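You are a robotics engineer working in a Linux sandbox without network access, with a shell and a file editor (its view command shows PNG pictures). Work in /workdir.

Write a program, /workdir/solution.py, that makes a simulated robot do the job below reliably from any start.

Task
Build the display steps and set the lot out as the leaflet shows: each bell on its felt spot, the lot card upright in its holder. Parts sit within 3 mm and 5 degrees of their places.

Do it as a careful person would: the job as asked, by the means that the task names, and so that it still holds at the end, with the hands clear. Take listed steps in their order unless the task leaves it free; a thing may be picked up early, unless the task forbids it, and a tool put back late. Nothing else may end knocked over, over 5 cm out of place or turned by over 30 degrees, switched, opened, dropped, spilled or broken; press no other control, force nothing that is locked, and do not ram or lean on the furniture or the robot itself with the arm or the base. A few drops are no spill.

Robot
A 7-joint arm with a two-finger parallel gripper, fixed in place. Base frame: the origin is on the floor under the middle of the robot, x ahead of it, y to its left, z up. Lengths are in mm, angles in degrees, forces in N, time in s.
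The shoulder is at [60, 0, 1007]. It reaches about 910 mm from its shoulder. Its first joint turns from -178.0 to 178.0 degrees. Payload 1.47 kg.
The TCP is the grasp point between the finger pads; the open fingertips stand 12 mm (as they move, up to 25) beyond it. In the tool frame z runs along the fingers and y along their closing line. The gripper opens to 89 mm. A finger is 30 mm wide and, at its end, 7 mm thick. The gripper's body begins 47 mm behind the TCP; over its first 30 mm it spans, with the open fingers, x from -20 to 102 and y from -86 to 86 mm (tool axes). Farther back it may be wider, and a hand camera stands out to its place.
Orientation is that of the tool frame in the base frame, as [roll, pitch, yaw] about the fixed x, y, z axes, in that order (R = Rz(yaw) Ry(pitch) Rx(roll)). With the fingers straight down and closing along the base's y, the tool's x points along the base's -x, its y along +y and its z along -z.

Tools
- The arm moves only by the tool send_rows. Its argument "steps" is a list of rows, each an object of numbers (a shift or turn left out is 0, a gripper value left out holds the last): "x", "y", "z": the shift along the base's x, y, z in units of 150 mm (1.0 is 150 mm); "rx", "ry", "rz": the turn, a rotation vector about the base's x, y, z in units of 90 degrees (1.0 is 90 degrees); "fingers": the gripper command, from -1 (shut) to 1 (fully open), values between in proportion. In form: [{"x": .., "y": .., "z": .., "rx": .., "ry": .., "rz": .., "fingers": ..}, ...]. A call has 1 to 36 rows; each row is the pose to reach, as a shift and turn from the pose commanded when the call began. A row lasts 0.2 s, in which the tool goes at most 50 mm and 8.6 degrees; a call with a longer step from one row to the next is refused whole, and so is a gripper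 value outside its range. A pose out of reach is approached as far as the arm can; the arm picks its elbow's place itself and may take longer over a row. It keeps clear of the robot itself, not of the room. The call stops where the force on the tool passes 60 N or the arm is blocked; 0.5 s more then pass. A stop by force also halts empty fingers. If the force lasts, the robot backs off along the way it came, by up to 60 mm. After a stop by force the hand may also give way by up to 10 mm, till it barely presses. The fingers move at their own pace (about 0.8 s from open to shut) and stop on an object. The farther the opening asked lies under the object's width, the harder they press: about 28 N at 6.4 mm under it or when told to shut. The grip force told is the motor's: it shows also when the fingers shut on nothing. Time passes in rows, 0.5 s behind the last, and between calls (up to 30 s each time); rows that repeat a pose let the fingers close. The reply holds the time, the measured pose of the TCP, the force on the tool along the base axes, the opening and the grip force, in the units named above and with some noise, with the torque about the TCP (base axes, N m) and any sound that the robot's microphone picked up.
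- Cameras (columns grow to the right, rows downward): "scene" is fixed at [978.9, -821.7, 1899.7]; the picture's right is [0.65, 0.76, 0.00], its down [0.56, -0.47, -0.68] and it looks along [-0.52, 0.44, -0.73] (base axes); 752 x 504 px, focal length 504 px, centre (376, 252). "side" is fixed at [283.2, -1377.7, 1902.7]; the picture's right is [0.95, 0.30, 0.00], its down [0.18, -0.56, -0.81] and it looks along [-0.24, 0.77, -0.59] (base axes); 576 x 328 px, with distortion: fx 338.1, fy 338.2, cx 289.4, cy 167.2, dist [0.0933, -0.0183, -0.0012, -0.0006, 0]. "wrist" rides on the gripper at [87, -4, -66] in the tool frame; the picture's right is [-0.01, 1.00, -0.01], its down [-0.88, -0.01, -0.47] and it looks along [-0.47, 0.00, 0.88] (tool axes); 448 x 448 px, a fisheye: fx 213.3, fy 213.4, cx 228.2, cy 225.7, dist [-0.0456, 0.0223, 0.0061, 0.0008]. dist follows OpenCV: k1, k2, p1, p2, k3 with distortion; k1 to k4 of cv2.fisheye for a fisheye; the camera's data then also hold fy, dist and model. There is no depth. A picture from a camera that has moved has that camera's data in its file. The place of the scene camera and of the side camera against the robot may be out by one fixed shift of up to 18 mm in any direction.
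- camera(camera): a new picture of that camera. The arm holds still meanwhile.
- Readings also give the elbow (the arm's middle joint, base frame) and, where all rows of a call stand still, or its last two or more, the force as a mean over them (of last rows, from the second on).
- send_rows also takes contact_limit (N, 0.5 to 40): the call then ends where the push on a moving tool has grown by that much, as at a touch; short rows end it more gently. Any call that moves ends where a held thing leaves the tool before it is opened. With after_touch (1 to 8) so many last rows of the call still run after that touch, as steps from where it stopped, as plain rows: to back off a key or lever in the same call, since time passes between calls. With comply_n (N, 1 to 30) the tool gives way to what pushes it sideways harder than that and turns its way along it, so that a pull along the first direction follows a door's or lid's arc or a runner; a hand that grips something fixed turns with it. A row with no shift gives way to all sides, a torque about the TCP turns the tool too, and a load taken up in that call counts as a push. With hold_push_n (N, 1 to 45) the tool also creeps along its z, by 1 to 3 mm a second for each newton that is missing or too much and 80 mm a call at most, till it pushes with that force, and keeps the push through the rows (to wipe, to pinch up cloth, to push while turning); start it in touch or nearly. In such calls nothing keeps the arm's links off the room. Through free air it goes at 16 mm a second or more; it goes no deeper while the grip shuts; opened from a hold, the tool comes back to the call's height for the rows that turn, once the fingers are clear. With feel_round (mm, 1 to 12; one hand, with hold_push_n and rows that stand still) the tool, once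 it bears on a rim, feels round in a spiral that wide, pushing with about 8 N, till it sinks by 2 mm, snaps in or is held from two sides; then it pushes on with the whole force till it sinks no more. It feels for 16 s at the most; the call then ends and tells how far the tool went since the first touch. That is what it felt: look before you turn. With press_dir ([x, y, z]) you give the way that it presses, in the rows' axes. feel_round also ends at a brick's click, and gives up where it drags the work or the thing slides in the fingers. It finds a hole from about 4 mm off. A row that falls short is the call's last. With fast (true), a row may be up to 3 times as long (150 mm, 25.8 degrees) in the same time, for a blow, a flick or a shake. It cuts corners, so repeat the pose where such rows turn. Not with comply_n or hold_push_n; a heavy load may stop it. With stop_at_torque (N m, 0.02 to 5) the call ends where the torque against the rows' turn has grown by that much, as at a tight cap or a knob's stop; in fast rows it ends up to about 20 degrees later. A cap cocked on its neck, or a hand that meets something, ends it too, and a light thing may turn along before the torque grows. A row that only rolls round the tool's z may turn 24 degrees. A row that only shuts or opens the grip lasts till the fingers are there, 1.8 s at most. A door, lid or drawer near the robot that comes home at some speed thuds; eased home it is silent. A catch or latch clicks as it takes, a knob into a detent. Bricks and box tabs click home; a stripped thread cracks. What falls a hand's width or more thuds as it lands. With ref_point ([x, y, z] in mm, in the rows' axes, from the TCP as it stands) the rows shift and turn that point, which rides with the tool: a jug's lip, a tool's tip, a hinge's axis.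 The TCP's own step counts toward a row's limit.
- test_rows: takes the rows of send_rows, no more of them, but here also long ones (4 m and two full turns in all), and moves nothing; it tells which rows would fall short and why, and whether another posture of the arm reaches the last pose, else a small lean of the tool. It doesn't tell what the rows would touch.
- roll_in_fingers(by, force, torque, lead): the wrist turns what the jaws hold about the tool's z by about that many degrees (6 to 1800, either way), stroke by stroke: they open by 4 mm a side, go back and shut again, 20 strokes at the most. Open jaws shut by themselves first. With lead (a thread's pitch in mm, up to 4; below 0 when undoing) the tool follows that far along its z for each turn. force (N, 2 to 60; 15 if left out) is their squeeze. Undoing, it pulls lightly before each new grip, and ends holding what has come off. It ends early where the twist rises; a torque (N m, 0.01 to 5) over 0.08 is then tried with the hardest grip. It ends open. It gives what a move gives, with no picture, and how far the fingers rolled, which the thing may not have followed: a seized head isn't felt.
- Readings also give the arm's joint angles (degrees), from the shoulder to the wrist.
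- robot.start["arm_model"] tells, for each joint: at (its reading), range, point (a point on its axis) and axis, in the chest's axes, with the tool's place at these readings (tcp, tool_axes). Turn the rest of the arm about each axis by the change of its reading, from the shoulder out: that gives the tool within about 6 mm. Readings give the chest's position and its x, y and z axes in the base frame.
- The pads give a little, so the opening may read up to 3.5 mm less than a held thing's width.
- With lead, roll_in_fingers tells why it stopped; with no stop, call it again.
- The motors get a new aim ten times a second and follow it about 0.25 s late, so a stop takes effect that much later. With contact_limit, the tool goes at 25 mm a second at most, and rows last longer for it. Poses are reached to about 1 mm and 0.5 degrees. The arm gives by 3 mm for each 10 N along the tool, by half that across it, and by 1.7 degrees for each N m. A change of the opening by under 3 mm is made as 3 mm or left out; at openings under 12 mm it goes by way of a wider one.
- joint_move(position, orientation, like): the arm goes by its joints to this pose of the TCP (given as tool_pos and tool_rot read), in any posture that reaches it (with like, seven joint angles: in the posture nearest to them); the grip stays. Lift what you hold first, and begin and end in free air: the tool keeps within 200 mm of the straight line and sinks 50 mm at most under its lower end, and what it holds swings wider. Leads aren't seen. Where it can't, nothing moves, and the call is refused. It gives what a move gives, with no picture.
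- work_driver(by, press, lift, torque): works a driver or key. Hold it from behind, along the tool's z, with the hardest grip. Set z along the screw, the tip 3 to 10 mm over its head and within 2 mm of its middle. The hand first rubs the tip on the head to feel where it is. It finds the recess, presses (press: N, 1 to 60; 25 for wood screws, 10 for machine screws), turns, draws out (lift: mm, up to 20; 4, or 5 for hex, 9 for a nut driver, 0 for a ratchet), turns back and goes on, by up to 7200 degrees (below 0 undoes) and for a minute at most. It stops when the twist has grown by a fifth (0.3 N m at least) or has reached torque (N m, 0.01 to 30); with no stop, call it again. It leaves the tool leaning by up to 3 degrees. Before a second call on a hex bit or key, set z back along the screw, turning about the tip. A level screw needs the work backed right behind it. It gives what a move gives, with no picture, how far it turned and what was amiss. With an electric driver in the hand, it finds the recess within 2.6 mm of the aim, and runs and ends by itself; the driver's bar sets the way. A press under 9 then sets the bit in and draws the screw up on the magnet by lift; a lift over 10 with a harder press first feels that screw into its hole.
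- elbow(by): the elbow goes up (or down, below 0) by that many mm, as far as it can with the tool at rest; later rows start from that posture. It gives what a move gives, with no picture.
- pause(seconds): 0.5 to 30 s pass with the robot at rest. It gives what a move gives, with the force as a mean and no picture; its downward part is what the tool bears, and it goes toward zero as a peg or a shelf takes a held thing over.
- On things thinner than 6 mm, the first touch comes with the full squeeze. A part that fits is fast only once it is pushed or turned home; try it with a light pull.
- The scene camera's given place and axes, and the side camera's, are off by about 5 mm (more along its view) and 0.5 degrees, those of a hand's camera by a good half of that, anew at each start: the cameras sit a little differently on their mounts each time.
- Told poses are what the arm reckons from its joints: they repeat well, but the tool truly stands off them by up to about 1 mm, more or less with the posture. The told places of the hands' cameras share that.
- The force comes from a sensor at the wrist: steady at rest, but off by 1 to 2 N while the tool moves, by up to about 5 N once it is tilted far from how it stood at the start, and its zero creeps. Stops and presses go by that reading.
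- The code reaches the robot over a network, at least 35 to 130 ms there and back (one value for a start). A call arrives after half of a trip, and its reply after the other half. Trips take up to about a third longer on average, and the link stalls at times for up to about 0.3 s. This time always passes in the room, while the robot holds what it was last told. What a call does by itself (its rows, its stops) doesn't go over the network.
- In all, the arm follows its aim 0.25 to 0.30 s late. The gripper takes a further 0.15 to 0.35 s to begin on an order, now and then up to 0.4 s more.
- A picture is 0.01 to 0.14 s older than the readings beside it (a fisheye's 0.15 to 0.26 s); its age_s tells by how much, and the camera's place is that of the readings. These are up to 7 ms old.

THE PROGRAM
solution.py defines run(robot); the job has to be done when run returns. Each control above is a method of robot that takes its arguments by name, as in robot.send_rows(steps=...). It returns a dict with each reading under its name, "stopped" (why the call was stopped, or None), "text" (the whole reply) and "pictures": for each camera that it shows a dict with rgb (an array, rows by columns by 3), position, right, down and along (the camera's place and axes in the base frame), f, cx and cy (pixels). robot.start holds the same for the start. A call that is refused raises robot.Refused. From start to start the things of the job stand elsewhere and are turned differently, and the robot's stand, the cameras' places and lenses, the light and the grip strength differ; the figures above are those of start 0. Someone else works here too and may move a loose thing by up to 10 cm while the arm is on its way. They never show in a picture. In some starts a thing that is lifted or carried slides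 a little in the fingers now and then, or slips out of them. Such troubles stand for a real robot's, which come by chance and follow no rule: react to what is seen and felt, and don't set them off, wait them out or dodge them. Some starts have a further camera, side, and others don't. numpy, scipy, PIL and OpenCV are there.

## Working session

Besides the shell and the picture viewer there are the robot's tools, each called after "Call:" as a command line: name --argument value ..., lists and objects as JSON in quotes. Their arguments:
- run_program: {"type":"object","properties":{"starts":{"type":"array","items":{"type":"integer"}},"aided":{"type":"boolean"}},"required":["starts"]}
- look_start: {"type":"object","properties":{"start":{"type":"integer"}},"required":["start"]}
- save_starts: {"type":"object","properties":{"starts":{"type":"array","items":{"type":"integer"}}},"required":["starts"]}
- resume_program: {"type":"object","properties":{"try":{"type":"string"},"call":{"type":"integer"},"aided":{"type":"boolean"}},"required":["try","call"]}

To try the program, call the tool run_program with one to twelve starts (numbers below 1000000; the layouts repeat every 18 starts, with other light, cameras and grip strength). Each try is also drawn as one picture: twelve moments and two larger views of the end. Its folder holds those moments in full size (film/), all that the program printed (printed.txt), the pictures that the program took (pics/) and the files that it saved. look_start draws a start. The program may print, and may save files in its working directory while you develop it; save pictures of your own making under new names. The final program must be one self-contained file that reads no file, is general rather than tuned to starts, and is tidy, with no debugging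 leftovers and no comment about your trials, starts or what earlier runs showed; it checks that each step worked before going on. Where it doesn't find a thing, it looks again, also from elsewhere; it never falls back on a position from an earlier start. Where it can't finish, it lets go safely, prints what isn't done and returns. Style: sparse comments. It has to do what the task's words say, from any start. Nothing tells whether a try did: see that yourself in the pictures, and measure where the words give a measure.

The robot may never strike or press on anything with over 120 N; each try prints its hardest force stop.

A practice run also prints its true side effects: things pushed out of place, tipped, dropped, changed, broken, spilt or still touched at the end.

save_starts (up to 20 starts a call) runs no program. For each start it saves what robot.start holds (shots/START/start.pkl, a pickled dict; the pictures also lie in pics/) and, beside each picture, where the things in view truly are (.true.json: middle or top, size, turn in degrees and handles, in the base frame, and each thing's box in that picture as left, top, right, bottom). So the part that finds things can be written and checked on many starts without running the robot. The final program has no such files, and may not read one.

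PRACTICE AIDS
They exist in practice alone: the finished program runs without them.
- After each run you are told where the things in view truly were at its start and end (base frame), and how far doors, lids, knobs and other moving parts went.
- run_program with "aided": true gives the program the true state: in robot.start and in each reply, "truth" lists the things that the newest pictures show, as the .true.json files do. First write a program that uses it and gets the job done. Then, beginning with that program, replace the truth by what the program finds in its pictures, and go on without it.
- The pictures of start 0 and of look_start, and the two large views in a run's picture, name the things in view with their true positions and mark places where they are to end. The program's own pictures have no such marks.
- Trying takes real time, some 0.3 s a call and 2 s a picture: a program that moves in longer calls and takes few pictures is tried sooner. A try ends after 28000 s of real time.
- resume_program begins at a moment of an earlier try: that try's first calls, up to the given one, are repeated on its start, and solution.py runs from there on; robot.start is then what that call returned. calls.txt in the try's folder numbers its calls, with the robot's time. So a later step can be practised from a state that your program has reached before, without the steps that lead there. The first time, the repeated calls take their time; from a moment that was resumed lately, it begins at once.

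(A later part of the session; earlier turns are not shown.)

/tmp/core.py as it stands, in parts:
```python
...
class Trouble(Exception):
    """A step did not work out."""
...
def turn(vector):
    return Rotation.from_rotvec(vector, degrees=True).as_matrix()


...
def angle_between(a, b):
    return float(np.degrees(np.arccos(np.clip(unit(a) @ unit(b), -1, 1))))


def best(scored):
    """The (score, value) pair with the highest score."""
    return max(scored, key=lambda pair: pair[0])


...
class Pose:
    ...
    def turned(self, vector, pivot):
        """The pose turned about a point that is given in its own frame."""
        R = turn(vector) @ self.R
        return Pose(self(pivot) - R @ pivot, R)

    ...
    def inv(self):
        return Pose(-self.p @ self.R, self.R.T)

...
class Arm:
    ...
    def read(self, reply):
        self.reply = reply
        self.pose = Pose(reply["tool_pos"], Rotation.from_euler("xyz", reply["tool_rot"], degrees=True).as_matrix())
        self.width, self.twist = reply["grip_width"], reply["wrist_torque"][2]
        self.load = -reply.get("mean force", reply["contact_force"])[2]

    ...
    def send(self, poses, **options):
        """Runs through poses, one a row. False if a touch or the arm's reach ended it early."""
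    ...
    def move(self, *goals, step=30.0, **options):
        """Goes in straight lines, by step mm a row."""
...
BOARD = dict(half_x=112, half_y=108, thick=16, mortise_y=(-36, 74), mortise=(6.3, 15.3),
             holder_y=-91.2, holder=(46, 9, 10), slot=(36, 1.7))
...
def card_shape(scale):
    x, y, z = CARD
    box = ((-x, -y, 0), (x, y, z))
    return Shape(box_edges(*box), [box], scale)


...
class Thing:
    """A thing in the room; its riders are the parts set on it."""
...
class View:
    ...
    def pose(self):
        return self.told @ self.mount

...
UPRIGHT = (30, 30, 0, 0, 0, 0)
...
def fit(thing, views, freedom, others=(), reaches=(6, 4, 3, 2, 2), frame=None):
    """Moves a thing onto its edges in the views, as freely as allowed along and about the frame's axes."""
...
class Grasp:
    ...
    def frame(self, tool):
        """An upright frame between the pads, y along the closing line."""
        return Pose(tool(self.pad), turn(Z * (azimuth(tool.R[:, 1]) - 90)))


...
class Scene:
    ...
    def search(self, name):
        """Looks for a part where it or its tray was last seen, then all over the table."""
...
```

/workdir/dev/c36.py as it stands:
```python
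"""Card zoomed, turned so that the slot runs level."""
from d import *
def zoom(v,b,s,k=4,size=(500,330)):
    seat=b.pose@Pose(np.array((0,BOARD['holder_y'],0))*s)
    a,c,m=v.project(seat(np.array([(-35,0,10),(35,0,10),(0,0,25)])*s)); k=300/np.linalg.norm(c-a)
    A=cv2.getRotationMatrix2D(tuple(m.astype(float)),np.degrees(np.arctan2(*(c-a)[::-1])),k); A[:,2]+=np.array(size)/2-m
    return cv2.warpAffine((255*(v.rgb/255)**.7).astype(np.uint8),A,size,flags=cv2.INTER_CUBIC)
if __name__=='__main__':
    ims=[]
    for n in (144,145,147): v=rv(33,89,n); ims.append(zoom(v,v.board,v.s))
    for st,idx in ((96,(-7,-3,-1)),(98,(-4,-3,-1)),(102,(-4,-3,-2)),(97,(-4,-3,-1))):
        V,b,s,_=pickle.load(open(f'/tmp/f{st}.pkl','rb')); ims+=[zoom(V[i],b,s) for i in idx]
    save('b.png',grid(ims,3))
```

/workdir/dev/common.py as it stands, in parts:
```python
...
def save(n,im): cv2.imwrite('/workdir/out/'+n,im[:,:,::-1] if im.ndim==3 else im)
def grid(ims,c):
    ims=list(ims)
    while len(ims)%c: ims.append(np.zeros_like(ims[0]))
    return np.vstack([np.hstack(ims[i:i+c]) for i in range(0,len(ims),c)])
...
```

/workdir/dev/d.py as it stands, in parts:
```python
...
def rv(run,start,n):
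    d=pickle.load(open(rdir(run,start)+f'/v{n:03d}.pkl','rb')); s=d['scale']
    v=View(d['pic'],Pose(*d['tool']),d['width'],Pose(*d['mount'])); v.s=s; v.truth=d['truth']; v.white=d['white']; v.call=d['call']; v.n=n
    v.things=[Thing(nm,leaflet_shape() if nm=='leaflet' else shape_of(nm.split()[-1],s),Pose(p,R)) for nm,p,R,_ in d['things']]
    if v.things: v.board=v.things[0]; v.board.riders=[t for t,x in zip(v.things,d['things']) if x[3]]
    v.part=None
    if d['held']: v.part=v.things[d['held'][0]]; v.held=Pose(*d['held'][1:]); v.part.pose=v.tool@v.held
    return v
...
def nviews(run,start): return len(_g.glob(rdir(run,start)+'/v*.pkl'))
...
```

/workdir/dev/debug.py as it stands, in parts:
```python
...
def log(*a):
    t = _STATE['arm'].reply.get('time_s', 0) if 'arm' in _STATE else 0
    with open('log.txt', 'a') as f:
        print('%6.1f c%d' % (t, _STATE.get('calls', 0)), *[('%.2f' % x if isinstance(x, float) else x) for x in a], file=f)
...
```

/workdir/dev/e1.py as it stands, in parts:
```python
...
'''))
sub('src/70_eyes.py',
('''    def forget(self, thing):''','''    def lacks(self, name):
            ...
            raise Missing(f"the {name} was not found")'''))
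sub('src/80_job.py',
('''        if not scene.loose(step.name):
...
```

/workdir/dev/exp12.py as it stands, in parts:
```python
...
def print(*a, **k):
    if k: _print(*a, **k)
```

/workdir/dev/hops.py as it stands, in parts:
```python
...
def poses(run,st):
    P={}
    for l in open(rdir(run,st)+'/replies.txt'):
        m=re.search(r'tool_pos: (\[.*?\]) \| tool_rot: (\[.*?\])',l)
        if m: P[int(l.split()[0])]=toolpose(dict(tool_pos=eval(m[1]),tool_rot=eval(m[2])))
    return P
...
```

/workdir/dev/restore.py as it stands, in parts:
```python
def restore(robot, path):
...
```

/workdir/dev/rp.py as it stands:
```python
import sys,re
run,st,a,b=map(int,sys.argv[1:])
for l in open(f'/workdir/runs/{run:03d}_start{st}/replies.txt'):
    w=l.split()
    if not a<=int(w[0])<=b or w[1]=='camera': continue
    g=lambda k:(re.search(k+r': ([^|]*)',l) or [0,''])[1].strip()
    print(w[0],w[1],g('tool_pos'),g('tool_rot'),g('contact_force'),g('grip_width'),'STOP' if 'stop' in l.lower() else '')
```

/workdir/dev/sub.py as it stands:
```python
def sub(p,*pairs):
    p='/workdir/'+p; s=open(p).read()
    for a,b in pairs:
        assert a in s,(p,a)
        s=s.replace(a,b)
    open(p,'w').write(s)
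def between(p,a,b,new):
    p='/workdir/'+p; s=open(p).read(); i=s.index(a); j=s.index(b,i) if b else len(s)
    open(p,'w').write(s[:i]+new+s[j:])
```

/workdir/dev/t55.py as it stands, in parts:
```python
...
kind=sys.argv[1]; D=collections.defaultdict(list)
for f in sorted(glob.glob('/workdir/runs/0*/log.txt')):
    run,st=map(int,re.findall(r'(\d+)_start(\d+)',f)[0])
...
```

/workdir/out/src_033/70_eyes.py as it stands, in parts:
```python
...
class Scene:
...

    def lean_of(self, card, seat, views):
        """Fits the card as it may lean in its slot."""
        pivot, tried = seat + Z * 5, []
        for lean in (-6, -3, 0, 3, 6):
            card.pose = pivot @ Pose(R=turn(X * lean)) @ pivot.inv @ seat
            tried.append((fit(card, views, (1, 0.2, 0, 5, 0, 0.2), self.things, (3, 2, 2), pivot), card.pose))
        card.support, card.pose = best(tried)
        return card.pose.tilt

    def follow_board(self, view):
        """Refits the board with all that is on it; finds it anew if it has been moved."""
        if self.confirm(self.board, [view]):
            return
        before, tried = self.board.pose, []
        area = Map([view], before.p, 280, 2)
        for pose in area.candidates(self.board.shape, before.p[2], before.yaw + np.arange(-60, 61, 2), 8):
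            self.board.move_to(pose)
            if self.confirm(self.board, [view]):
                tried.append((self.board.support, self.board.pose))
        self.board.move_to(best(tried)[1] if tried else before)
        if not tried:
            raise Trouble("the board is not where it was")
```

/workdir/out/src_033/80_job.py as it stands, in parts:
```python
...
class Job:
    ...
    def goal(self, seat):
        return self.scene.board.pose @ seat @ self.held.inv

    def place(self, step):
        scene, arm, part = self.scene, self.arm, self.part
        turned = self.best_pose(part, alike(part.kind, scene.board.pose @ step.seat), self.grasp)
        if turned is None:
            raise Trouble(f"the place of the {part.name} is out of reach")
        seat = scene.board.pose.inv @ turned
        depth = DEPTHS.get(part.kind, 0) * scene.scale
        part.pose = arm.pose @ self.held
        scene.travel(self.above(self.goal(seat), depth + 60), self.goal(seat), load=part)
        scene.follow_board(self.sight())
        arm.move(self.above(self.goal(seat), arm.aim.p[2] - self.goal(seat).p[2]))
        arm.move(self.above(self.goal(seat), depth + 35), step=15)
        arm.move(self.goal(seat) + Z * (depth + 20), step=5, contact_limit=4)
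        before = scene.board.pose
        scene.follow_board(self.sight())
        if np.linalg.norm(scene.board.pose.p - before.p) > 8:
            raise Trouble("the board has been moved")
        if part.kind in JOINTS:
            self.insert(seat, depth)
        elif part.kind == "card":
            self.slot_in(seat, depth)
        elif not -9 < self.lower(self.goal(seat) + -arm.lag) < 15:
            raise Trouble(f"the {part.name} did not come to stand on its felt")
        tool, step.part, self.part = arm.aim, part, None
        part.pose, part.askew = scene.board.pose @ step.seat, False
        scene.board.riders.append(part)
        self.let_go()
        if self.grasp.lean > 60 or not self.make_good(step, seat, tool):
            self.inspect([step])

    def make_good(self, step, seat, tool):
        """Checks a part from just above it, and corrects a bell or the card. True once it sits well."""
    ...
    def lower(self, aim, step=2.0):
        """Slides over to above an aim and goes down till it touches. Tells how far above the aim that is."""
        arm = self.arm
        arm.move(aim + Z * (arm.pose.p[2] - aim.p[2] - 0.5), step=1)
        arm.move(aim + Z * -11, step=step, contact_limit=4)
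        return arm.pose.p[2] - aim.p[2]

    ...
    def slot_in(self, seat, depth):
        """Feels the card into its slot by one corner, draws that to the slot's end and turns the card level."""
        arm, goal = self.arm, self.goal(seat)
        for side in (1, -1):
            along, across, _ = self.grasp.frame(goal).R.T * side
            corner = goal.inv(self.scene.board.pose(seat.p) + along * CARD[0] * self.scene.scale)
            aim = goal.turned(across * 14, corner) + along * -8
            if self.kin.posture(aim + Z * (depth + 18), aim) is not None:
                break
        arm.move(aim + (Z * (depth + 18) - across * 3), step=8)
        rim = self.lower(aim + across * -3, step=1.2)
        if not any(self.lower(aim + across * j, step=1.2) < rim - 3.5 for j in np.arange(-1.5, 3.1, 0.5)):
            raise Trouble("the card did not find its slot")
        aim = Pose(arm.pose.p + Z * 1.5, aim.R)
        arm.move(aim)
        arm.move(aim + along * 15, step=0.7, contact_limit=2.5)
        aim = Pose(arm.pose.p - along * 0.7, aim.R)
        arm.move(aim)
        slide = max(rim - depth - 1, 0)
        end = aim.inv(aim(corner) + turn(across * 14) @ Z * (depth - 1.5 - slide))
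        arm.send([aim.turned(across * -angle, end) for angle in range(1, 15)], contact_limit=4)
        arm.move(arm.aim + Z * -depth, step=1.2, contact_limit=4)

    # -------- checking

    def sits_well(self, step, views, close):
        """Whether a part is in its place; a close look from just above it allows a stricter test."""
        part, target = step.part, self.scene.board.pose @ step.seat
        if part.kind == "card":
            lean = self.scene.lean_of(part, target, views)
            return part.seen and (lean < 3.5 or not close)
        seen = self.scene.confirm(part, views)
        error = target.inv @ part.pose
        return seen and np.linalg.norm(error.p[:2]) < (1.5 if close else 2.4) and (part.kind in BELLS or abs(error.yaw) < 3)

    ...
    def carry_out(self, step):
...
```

View /workdir/out/b.png

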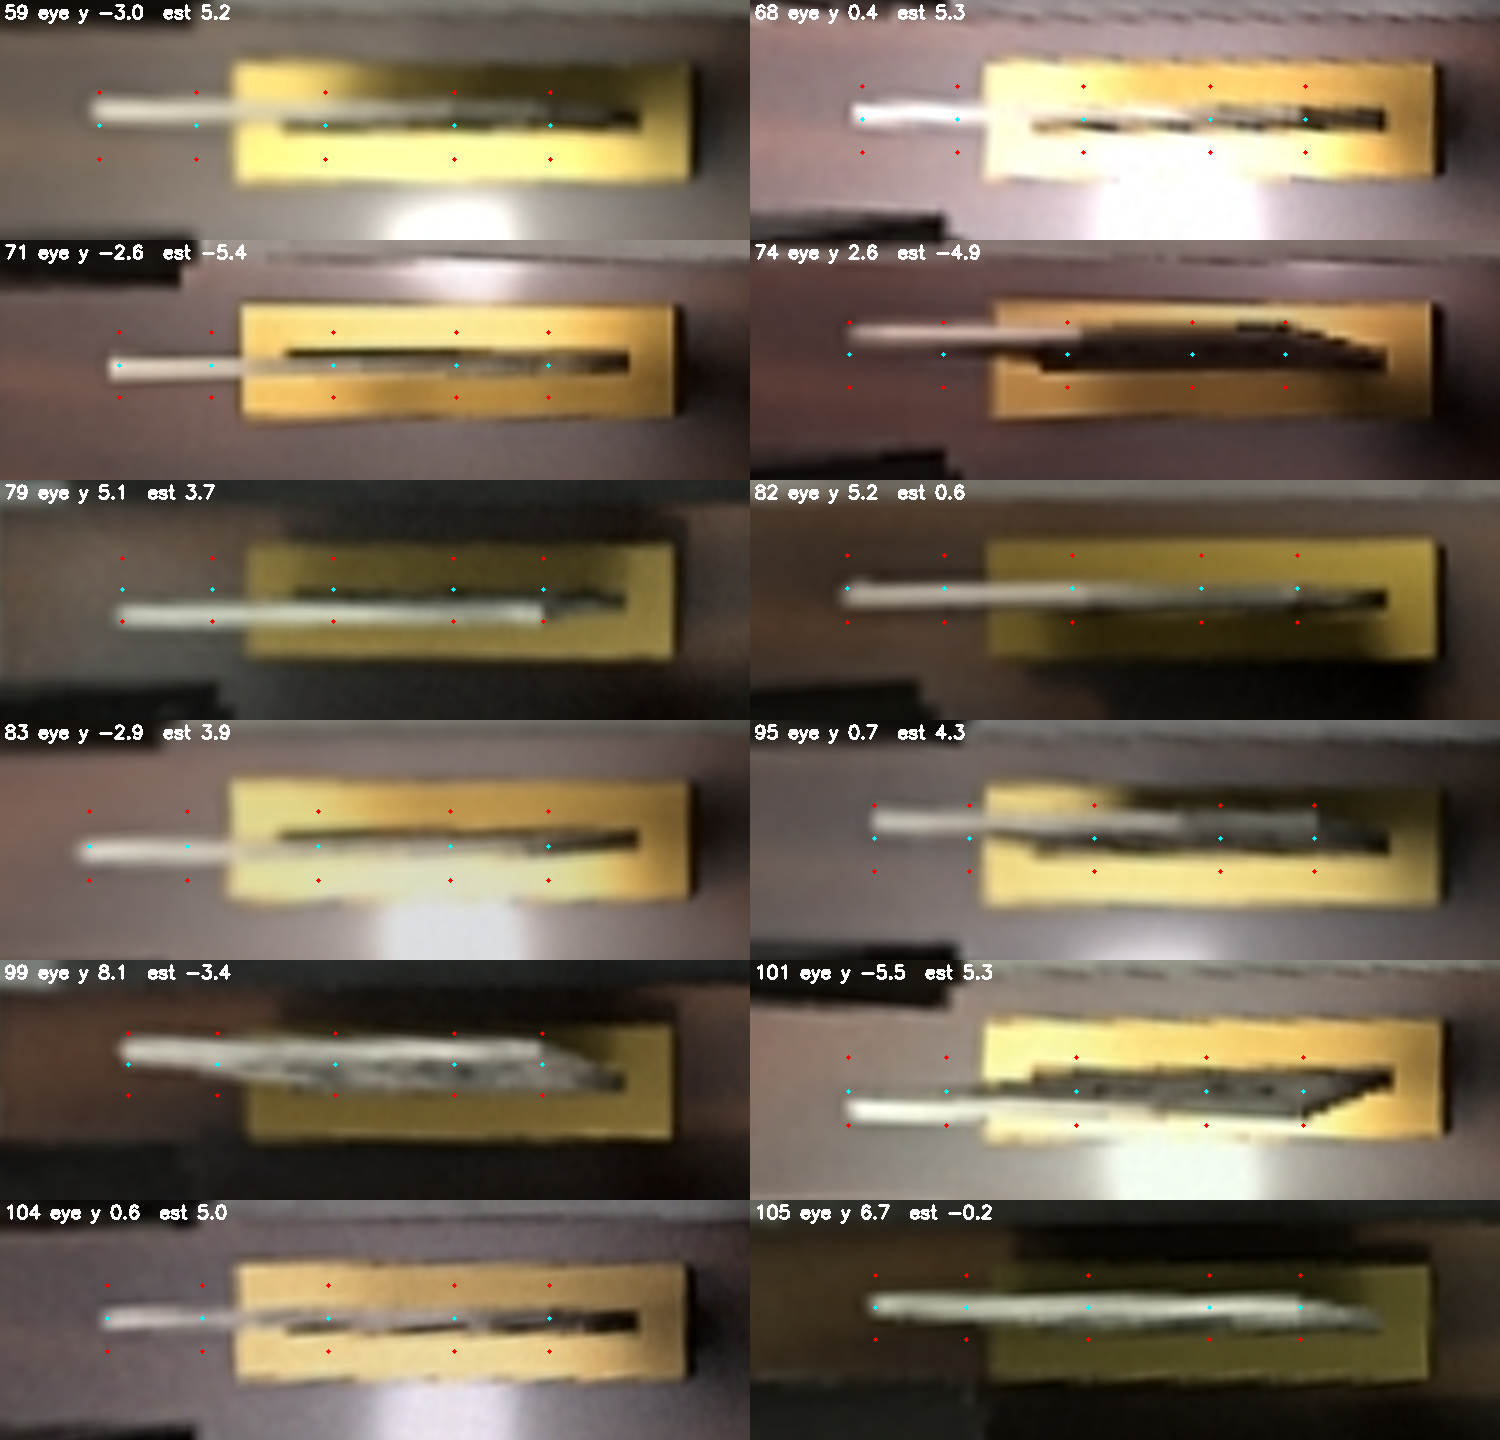

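```bash
cd /workdir && cp -r src out/src_034 && cd dev && python3 - <<'E'
from sub import *
between('src/80_job.py',"        aim = Pose(arm.pose.p + Z * 1.5, aim.R)\n","    # -------- checking",'''        aim = Pose(arm.pose.p + Z * 1.5, aim.R)
        slide = max(rim - depth - 1, 0)
        end = aim.inv(aim(corner) + turn(across * 14) @ Z * (depth - 1.5 - slide))
        for gap in (0.4, 0, -0.5) * 2:
            arm.move(aim, aim + along * -2, step=1.5)
            arm.move(aim + along * 13, step=0.7, contact_limit=2.5)
            aim += (arm.pose.p - aim.p) * [1, 1, 0] - along * gap
            arm.move(aim)
            arm.send([aim.turned(across * -angle, end) for angle in range(1, 15)], contact_limit=4)
            if angle_between(arm.pose.R[:, 2], goal.R[:, 2]) < 2.5:  # else its other corner has met the holder
                arm.move(arm.aim + Z * -depth, step=1.2, contact_limit=4)
                return
        raise Trouble("the card did not go all the way into its slot")

''')
sub('src/80_job.py',("corner) + along * -8","corner) + along * -6"),
("""            lean = self.scene.lean_of(part, target, views)
            return part.seen and (lean < 3.5 or not close)
""","""            lean, cocked = self.scene.stance_of(part, target, views)
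            return part.seen and not cocked and (lean < 3.5 or not close)
"""))
between('src/70_eyes.py',"    def lean_of(","    def follow_board",'''    def stance_of(self, card, seat, views):
        """How far the card leans in its slot and, given several views, whether one corner rides on the holder."""
        pivot, tried, rests = seat + Z * 5, [], [Pose()]
        if len(views) > 1:
            rests += [Pose((side * shift, 0, 4.8), turn(Y * -side * 8)) for side in (1, -1) for shift in (1, 4, 7, 10)]
        for lean, rest in itertools.product((-6, -3, 0, 3, 6), rests):
            card.pose = pivot @ Pose(R=turn(X * lean)) @ rest @ pivot.inv @ seat
            tried.append((fit(card, views, (1, 0.2, 0, 5, 0, 0.2), self.things, (3, 2, 2), pivot), card.pose))
        card.support, card.pose = best(tried)
        return card.pose.tilt, abs(card.pose.R[2, 0]) > 0.07

''')
E
cat > c40.py <<'E'
from c38 import *
S=pickle.load(open('/tmp/cards.pkl','rb'))
for st,W,b,s,things in S:
    seat=b.pose@Pose(np.array((0,BOARD['holder_y'],0))*s); c=Thing('card',card_shape(s),seat); pivot=seat+Z*5; R=[]; t0=time.process_time()
    rests=[Pose()]+[Pose((side*shift,0,4.8),turn(Y*-side*8)) for side in(1,-1) for shift in(1,4,7,10)]
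    for rest in rests:
        r=[]
        for lean in(-6,-3,0,3,6):
            c.pose=pivot@Pose(R=turn(X*lean))@rest@pivot.inv@seat
            r.append(fit(c,W[-3:],(1,.2,0,5,0,.2),things+[c],(3,2,2),pivot))
        R.append(max(r))
    print(st,'level %.2f cocked %.2f (%d) diff %.2f'%(R[0],max(R[1:]),np.argmax(R[1:]),R[0]-max(R[1:])),'%.0fs'%(time.process_time()-t0),end=' | ',flush=True)
E
python3 c40.py
```

```text
59 level 0.64 cocked 0.50 (0) diff 0.14 1s | 60 level 0.54 cocked 0.54 (0) diff -0.00 1s | 63 level 0.82 cocked 0.64 (6) diff 0.18 1s | 66 level 0.72 cocked 0.54 (4) diff 0.18 1s | 67 level 0.65 cocked 0.54 (5) diff 0.11 1s | 68 level 0.77 cocked 0.58 (1) diff 0.19 1s | 69 level 0.73 cocked 0.54 (1) diff 0.19 1s | 70 level 0.71 cocked 0.54 (1) diff 0.17 1s | 71 level 0.82 cocked 0.58 (1) diff 0.25 1s | 72 level 0.68 cocked 0.56 (5) diff 0.12 1s | 73 level 0.68 cocked 0.59 (1) diff 0.08 1s | 74 level 0.81 cocked 0.55 (5) diff 0.27 1s | 75 level 0.66 cocked 0.52 (5) diff 0.14 1s | 79 level 0.73 cocked 0.61 (1) diff 0.12 1s | 80 level 0.83 cocked 0.58 (5) diff 0.25 1s | 81 level 0.82 cocked 0.63 (1) diff 0.20 1s | 82 level 0.67 cocked 0.50 (5) diff 0.17 1s | 83 level 0.62 cocked 0.50 (1) diff 0.12 1s | 84 level 0.73 cocked 0.61 (0) diff 0.12 1s | 85 level 0.61 cocked 0.52 (5) diff 0.09 1s | 86 level 0.74 cocked 0.56 (5) diff 0.18 1s | 87 level 0.79 cocked 0.59 (0) diff 0.21 1s | 88 level 0.73 cocked 0.52 (0) diff 0.21 1s | 89 level 0.65 cocked 0.73 (6) diff -0.07 1s | 94 level 0.84 cocked 0.65 (5) diff 0.19 1s | 95 level 0.65 cocked 0.55 (1) diff 0.10 1s | 96 level 0.50 cocked 0.69 (1) diff -0.20 1s | 97 level 0.78 cocked 0.55 (1) diff 0.23 1s | 98 level 0.51 cocked 0.72 (1) diff -0.21 1s | 99 level 0.85 cocked 0.62 (5) diff 0.23 1s | 100 level 0.58 cocked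 0.52 (4) diff 0.06 1s | 101 level 0.71 cocked 0.63 (5) diff 0.08 1s | 102 level 0.60 cocked 0.80 (4) diff -0.20 1s | 103 level 0.69 cocked 0.58 (5) diff 0.11 1s | 104 level 0.68 cocked 0.57 (5) diff 0.11 1s | 105 level 0.86 cocked 0.62 (6) diff 0.24 1s | 
```

```bash
cd /workdir/dev && python3 - <<'E'
from sub import *
sub('src/80_job.py',("""        if self.grasp.lean > 60 or not self.make_good(step, seat, tool):
""","""        if self.grasp.lean > 60 or not self.make_good(step, seat, tool) or part.kind == "card":
"""))
import re,pickle
L=[]
for run,st in ((33,89),(33,83),(33,85),(33,95),(33,82),(33,88),(28,72),(25,60),(28,73)):
    d=f'/workdir/runs/{run:03d}_start{st}'; log=open(d+'/log.txt').read().splitlines()
    i=max(k for k,l in enumerate(log) if 'sits1' in l and 'card' not in l); n=int(re.search(r'v(\d+)',log[i-1])[1])
    p=d+'/v%03d.pkl'%n; print(run,st,pickle.load(open(p,'rb'))['call']); L.append(p)
open('exp13.py','w').write(open('restore.py').read()+'PATHS = %r\n'%L+'''
_slot = Job.slot_in
def slot(self, seat, depth):
    _slot(self, seat, depth)
    shift = _STATE.pop('cock', 0)
    if shift:
        arm = self.arm; t = arm.aim; along, across, _ = self.grasp.frame(t).R.T * np.sign(shift)
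        mid = t.inv(self.scene.board.pose(seat.p))
        arm.move(t + Z * 22, step=4); a = t.turned(across * 8, mid) + along * -abs(shift)
        arm.move(a + Z * 22); arm.move(a + Z * 3, step=1.2, contact_limit=4); log('FORCED', shift, arm.pose.p[2] - t.p[2])
        if arm.pose.p[2] - t.p[2] > 8:
            for j in (.5, -.5, 1, -1, 1.5, -1.5):
                if self.lower(a + across * j, 1.2) < 8: break
Job.slot_in = slot
_send = Arm.send
def send(self, poses, **k):
    r = _send(self, poses, **k)
    if len(poses) == 14 and k.get('contact_limit') == 4 and angle_between(poses[0].R[:, 2], poses[-1].R[:, 2]) > 10: log('TURN', r, angle_between(self.pose.R[:, 2], poses[-1].R[:, 2]))
    return r
Arm.send = send
def run(robot):
    _STATE.clear()
    path = min(PATHS, key=lambda p: np.linalg.norm(pickle.load(open(p, 'rb'))['tool'][0] - robot.pause(seconds=0.5)['tool_pos']))
    job = restore(robot, path); step = job.steps[-1]
    try:
        for cock in (0, 3, 0, -7, 0, 0, 8, 0, -3, 0):
            _STATE['cock'] = cock; log('CYCLE', cock)
            job.carry_out(step)
            if not step.part: print('lost'); break
            job.scene.board.riders.remove(step.part); step.part = None
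    except Exception: print(traceback.format_exc()[-600:])
''')
E
cd .. && ./build.sh dev/exp13.py
```

```text
33 89 676
33 83 569
33 85 581
33 95 575
33 82 554
33 88 549
28 72 627
25 60 621
28 73 555
```

Call:
resume_program --try "033_start89" --call 676

```text
start 89: the program ran to its end; ended at 2084 s after 931 calls; force stops 0; side effects: none; picture: runs/036_start89/film.png
truly, at the start (base frame, mm): display board middle [483.0, 278.0, 747.0], turned 158.0 degrees; stepped cheek middle [736.0, 116.0, 796.0], turned -135.0 degrees; stepped cheek middle [768.0, 148.0, 796.0], turned -135.0 degrees; slotted brace middle [360.0, 634.0, 763.0], turned 128.0 degrees; display tread middle [205.0, 520.0, 752.0], turned 128.0 degrees; display tread middle [260.0, 562.0, 752.0], turned 128.0 degrees; display tread middle [315.0, 605.0, 752.0], turned 128.0 degrees; brass knob bell middle [767.0, 33.0, 761.0], turned 109.0 degrees; nickel knob bell middle [641.0, 77.0, 761.0], turned -58.0 degrees; copper knob bell middle [641.0, -9.0, 761.0], turned 134.0 degrees; blue enamel bell middle [602.0, 29.0, 770.0], turned -71.0 degrees; red enamel bell middle [578.0, 91.0, 770.0], turned 151.0 degrees; green enamel bell middle [680.0, -49.0, 770.0], turned 39.0 degrees; tall nickel bell middle [703.0, 39.0, 780.0], turned -46.0 degrees; tall copper bell middle [608.0, 136.0, 780.0], turned -174.0 degrees; tall brass bell middle [694.0, 104.0, 780.0], turned 104.0 degrees
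truly, at the end (base frame, mm): display board middle [483.0, 278.0, 747.0], turned 158.0 degrees; stepped cheek middle [548.0, 228.0, 795.0], turned 158.0 degrees; stepped cheek middle [402.0, 288.0, 795.0], turned 158.0 degrees; slotted brace middle [449.0, 195.0, 816.0], turned -22.0 degrees; display tread middle [494.0, 307.0, 780.0], turned -22.0 degrees; display tread middle [474.0, 258.0, 812.0], turned -22.0 degrees; display tread middle [456.0, 210.0, 845.0], turned -22.0 degrees; brass knob bell middle [539.0, 280.0, 805.0], turned 176.0 degrees; nickel knob bell middle [493.0, 298.0, 805.0], turned 11.0 degrees; copper knob bell middle [448.0, 319.0, 805.0], turned -159.0 degrees; blue enamel bell middle [519.0, 235.0, 846.0], turned -5.0 degrees; red enamel bell middle [473.0, 252.0, 846.0], turned -112.0 degrees; green enamel bell middle [428.0, 270.0, 846.0], turned 106.0 degrees; tall nickel bell middle [499.0, 190.0, 889.0], turned -21.0 degrees; tall copper bell middle [457.0, 208.0, 889.0], turned -162.0 degrees; tall brass bell middle [410.0, 226.0, 889.0], turned 102.0 degrees
Setting the card: the card was stuck in its rack.
Setting the card: the card did not go all the way into its slot.
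Setting the card: the card did not find its slot.
Setting the card: the card did not find its slot.
Setting the card: the card did not find its slot.
Setting the card: the card did not find its slot.
Setting the card: the card did not find its slot.
Setting the card: the card did not find its slot.
Setting the card: the card did not find its slot.
Setting the card: the card did not find its slot.
Setting the card: the card did not find its slot.
Setting the card: the card did not find its slot.
lost
```

```bash
cd /workdir; d=$(ls -d runs/* | tail -1); echo $d; grep "CYCLE\|TURN\|FORCED\|sits\|PRINT\|TEXT\|STOPPED" $d/log.txt | cut -c8-100
```

```text
runs/036_start89
c2 CYCLE 0
c53 TURN True 0.50
c60 sits1 card True 0.72 [ 0.3 -0.   0. ] 1.03
c76 sits3 card True 0.70 [0.1 0.2 0. ] 2.62
c76 CYCLE 3
c99 PRINT Setting the card: the card was stuck in its rack.
c141 TURN True 0.38
c145 FORCED 3 4.00
c151 sits1 card True 0.59 [-0.4 -0.2  0. ] 1.19
c167 sits3 card False 0.70 [-3.1 -0.   4.8] 8.19
c183 sits3 card False 0.71 [-3.  -0.1  4.8] 8.09
c221 TURN False 2.40
c228 sits1 card True 0.70 [ 0.8 -0.1  0. ] 1.47
c244 sits3 card True 0.72 [-0.4  0.2  0. ] 2.20
c244 CYCLE 0
c286 TURN False 4.71
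c290 TURN False 6.60
c294 TURN False 6.70
c298 TURN False 12.31
c302 TURN False 8.00
c306 TURN False 5.90
c306 PRINT Setting the card: the card did not go all the way into its slot.
c332 TURN True 0.30
c339 sits1 card True 0.61 [0.1 0.2 0. ] 2.02
c355 sits3 card True 0.67 [-0.5 -0.1  0. ] 1.19
c355 CYCLE -7
c395 TURN True 0.35
c399 FORCED -7 5.00
c405 sits1 card True 0.62 [ 0.6 -0.   0. ] 0.26
c421 sits3 card False 0.64 [ 6.2 -0.1  4.8] 8.30
c437 sits3 card True 0.68 [ 0.4 -0.2  0. ] 1.45
c437 CYCLE 0
c487 PRINT Setting the card: the card did not find its slot.
c521 PRINT Setting the card: the card did not find its slot.
c523 TEXT put back card 
c584 PRINT Setting the card: the card did not find its slot.
c618 PRINT Setting the card: the card did not find its slot.
c620 TEXT put back card 
c681 PRINT Setting the card: the card did not find its slot.
c715 PRINT Setting the card: the card did not find its slot.
c717 TEXT put back card 
c778 PRINT Setting the card: the card did not find its slot.
c812 PRINT Setting the card: the card did not find its slot.
c814 TEXT put back card 
c875 PRINT Setting the card: the card did not find its slot.
c909 PRINT Setting the card: the card did not find its slot.
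c911 TEXT put back card 
c922 PRINT lost
```

```bash
cd /workdir/dev && ls ../runs | tail -3; cat > c41.py <<'E'
from c36 import *
n=nviews(36,89); V=[rv(36,89,i) for i in range(n)]; print(n)
for i in range(0,min(n,75)):
    v=V[i]; b=v.board; h=v.tool.p[2]-b.pose.p[2]
    if h<190: continue
    p0=b.pose; fit(b,[v],(30,30,.1,0,0,20),v.things,(4,3,2,2)); out=[]
    for nm in ('brass knob','copper knob','red enamel'):
        t=[t for t in v.things if t.name==nm][0]; p=t.pose; r=[]
        for d in (0,-4,-8):
            t.pose=p+Y*d; r.append((fit(t,[v],UPRIGHT,v.things,(3,2,2)),t.pose.p-p.p))
        out.append(str(best(r)[1][:2].round()))
    print(i,'c%d'%v.call,*out,end=' | ')
ims=[zoom(v,v.board,v.s) for v in V if 404<=v.call<=437]+[zoom(v,v.board,v.s) for v in V if 437<v.call<=460][:2]
save('b.png',grid(ims[:9],3))
E
python3 c41.py; python3 rp.py 36 89 84 99; python3 rp.py 36 89 276 306
```

```text
034_start98
034_start99
036_start89
99
6 c37 [ 1. -0.] [ 1. -1.] [-0. -0.] | 9 c66 [1. 0.] [ 2. -1.] [ 1. -0.] | 10 c71 [ 1. -0.] [ 1. -1.] [ 0. -1.] | 11 c76 [ 2. -1.] [ 1. -1.] [ 1. -1.] | 18 c123 [-0. -4.] [ 0. -3.] [-1. -3.] | 21 c157 [ 0. -3.] [ 0. -4.] [ 0. -3.] | 22 c162 [ 0. -3.] [ 0. -3.] [-0. -3.] | 23 c167 [ 1. -4.] [ 1. -3.] [-0. -3.] | 25 c178 [ 1. -3.] [-1. -6.] [ 0. -3.] | 30 c205 [-0. -4.] [ 1. -3.] [-1. -3.] | 33 c234 [ 0. -3.] [ 0. -4.] [ 0. -3.] | 34 c239 [-0. -3.] [ 0. -3.] [-1. -3.] | 35 c244 [ 1. -4.] [ 1. -3.] [-0. -3.] | 39 c266 [-1. -5.] [ 0. -4.] [-2. -3.] | 41 c312 [-1. -5.] [-1. -5.] [-2. -4.] | 44 c345 [-0. -5.] [-1. -5.] [-0. -4.] | 45 c350 [-1. -6.] [-1. -6.] [-1. -5.] | 46 c355 [-0. -6.] [-0. -5.] [-1. -4.] | 50 c377 [-1. -3.] [-1. -5.] [-2. -4.] | 53 c411 [-1. -6.] [-1. -5.] [-0. -5.] | 54 c416 [-1. -6.] [-1. -6.] [-1. -5.] | 55 c421 [-0.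 -6.] [-1. -6.] [-1. -5.] | 57 c432 [-1. -6.] [-0. -6.] [-1. -5.] | 62 c459 [-1. -6.] [-0. -6.] [-2. -4.] | 64 c493 [-1. -5.] [-1. -5.] [-2. -5.] | 70 c556 [-1. -6.] [-0. -6.] [-2. -5.] | 72 c590 [-1. -6.] [-0. -6.] [-2. -5.] | 84 pause [517.1, 359.1, 846.0] [177.4, 0.2, -21.5] [-0.3, 0.0, 0.3] 15.7 
86 send_rows [517.4, 359.5, 840.9] [177.3, 0.2, -21.5] [-0.4, -0.1, 0.0] 15.7 
87 send_rows [516.1, 357.3, 808.7] [177.3, 0.2, -21.5] [0.0, 0.1, 0.0] 15.7 
88 send_rows [516.3, 357.8, 800.5] [177.3, 0.2, -21.5] [-0.4, -0.1, 0.3] 15.7 
89 send_rows [516.4, 358.0, 800.7] [177.4, 0.2, -21.5] [-0.3, 0.8, 0.4] 2.0 
90 pause [516.4, 358.0, 800.7] [177.4, 0.2, -21.5] [-0.1, 1.0, 0.5] 2.0 
91 pause [516.4, 358.0, 800.7] [177.4, 0.2, -21.5] [-0.1, 1.1, 0.4] 2.0 
93 send_rows [515.3, 355.9, 818.6] [177.1, 0.2, -22.1] [-2.2, -3.1, -6.7] 2.0 
94 pause [515.4, 355.8, 819.2] [177.1, 0.3, -22.1] [-1.9, -3.1, -7.2] 2.0 
95 send_rows [516.2, 358.2, 803.6] [177.5, 0.3, -21.5] [0.2, 1.0, 0.9] 2.0 
96 send_rows [516.3, 358.0, 803.8] [177.3, 0.2, -21.5] [-0.2, -0.1, -0.3] 5.2 
97 pause [516.3, 358.0, 803.8] [177.3, 0.2, -21.5] [-0.3, -0.1, -0.3] 5.2 
98 send_rows [516.3, 358.0, 803.8] [177.3, 0.2, -21.5] [-0.2, -0.2, -0.4] 16.0 
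99 send_rows [516.2, 360.4, 860.7] [177.4, 0.2, -21.5] [0.0, 0.1, 0.0] 16.0 
276 send_rows [509.6, 361.2, 817.0] [180.0, -13.8, -23.2] [-0.3, -0.3, 1.7] 2.0 STOP
277 send_rows [509.0, 360.3, 817.3] [179.9, -14.0, -23.1] [-0.4, 1.5, 2.2] 2.0 
278 send_rows [509.1, 359.8, 817.2] [179.9, -13.9, -23.1] [0.0, 0.5, 1.2] 2.0 STOP
279 send_rows [509.3, 359.7, 817.3] [179.9, -13.9, -23.1] [-0.2, 0.2, 0.6] 2.0 
280 send_rows [509.5, 360.0, 817.3] [179.9, -13.9, -23.0] [-0.4, 0.0, 0.9] 2.0 STOP
281 send_rows [509.2, 359.3, 816.9] [-179.9, -13.9, -23.1] [0.1, 0.5, 1.7] 2.0 
282 send_rows [509.5, 359.1, 807.5] [-179.7, -14.0, -22.7] [0.1, 0.0, 1.1] 2.0 STOP
283 send_rows [510.1, 358.3, 808.8] [179.9, -13.6, -23.0] [-0.8, 2.0, -0.1] 2.0 
284 send_rows [509.7, 358.5, 808.7] [179.7, -14.0, -23.0] [-0.1, 0.7, 0.0] 2.0 STOP
285 send_rows [509.7, 358.5, 809.3] [179.7, -14.0, -23.0] [0.2, 0.2, -0.4] 2.0 
286 send_rows [517.3, 355.4, 808.2] [-179.9, -4.6, -23.0] [0.5, -0.7, 2.4] 2.0 STOP
287 send_rows [510.6, 358.1, 807.5] [180.0, -13.0, -22.9] [-1.6, 0.5, 2.2] 2.0 
288 send_rows [510.3, 358.1, 807.6] [-180.0, -13.3, -22.9] [0.9, 0.6, 1.1] 2.0 STOP
289 send_rows [509.6, 358.5, 807.6] [179.8, -13.6, -22.8] [-0.1, 0.9, -0.9] 2.0 
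290 send_rows [516.1, 356.2, 807.1] [179.9, -6.5, -23.0] [0.2, -0.2, 1.3] 2.0 STOP
291 send_rows [510.5, 357.7, 807.6] [-179.9, -13.1, -22.9] [-1.1, 1.7, 0.2] 2.0 
292 send_rows [510.4, 357.8, 807.6] [-180.0, -13.2, -22.9] [0.1, 0.6, 0.6] 2.0 STOP
293 send_rows [510.2, 357.7, 808.5] [-179.8, -14.0, -22.9] [0.1, -0.2, -0.3] 2.0 
294 send_rows [515.1, 356.1, 807.0] [-179.9, -6.6, -22.9] [-0.3, 0.6, 0.3] 2.0 STOP
295 send_rows [511.4, 357.2, 808.9] [-179.9, -13.2, -23.1] [-0.8, 1.4, 0.4] 2.0 
296 send_rows [511.3, 357.3, 808.9] [180.0, -13.3, -23.1] [0.1, 1.0, 0.1] 2.0 STOP
297 send_rows [511.2, 357.5, 808.9] [179.9, -13.5, -22.9] [-0.8, 1.7, 0.3] 2.0 
298 send_rows [513.2, 356.6, 808.4] [-179.7, -12.2, -23.0] [1.4, 1.8, -0.4] 2.0 STOP
299 send_rows [512.4, 357.1, 808.3] [179.7, -13.2, -22.8] [0.1, 2.3, -1.7] 2.0 
300 send_rows [512.4, 357.2, 808.3] [179.6, -13.3, -22.8] [-0.5, 1.5, -0.4] 2.0 STOP
301 send_rows [511.9, 357.0, 807.9] [-179.8, -13.9, -22.9] [-0.1, 2.3, -1.6] 2.0 
302 send_rows [517.2, 355.0, 807.4] [-180.0, -7.9, -22.9] [2.1, 1.7, 0.0] 2.0 STOP
303 send_rows [512.8, 356.5, 807.4] [-179.7, -12.7, -23.0] [0.0, 2.6, -0.5] 2.0 
304 send_rows [512.8, 356.6, 807.4] [-179.8, -12.8, -23.1] [0.6, 1.6, -1.7] 2.0 STOP
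305 send_rows [512.5, 356.6, 810.7] [-179.9, -14.0, -23.0] [0.7, 0.4, 0.0] 2.0 
306 send_rows [518.3, 354.2, 807.8] [-179.9, -5.8, -22.9] [-0.4, 0.7, 1.5] 2.0 STOP
```

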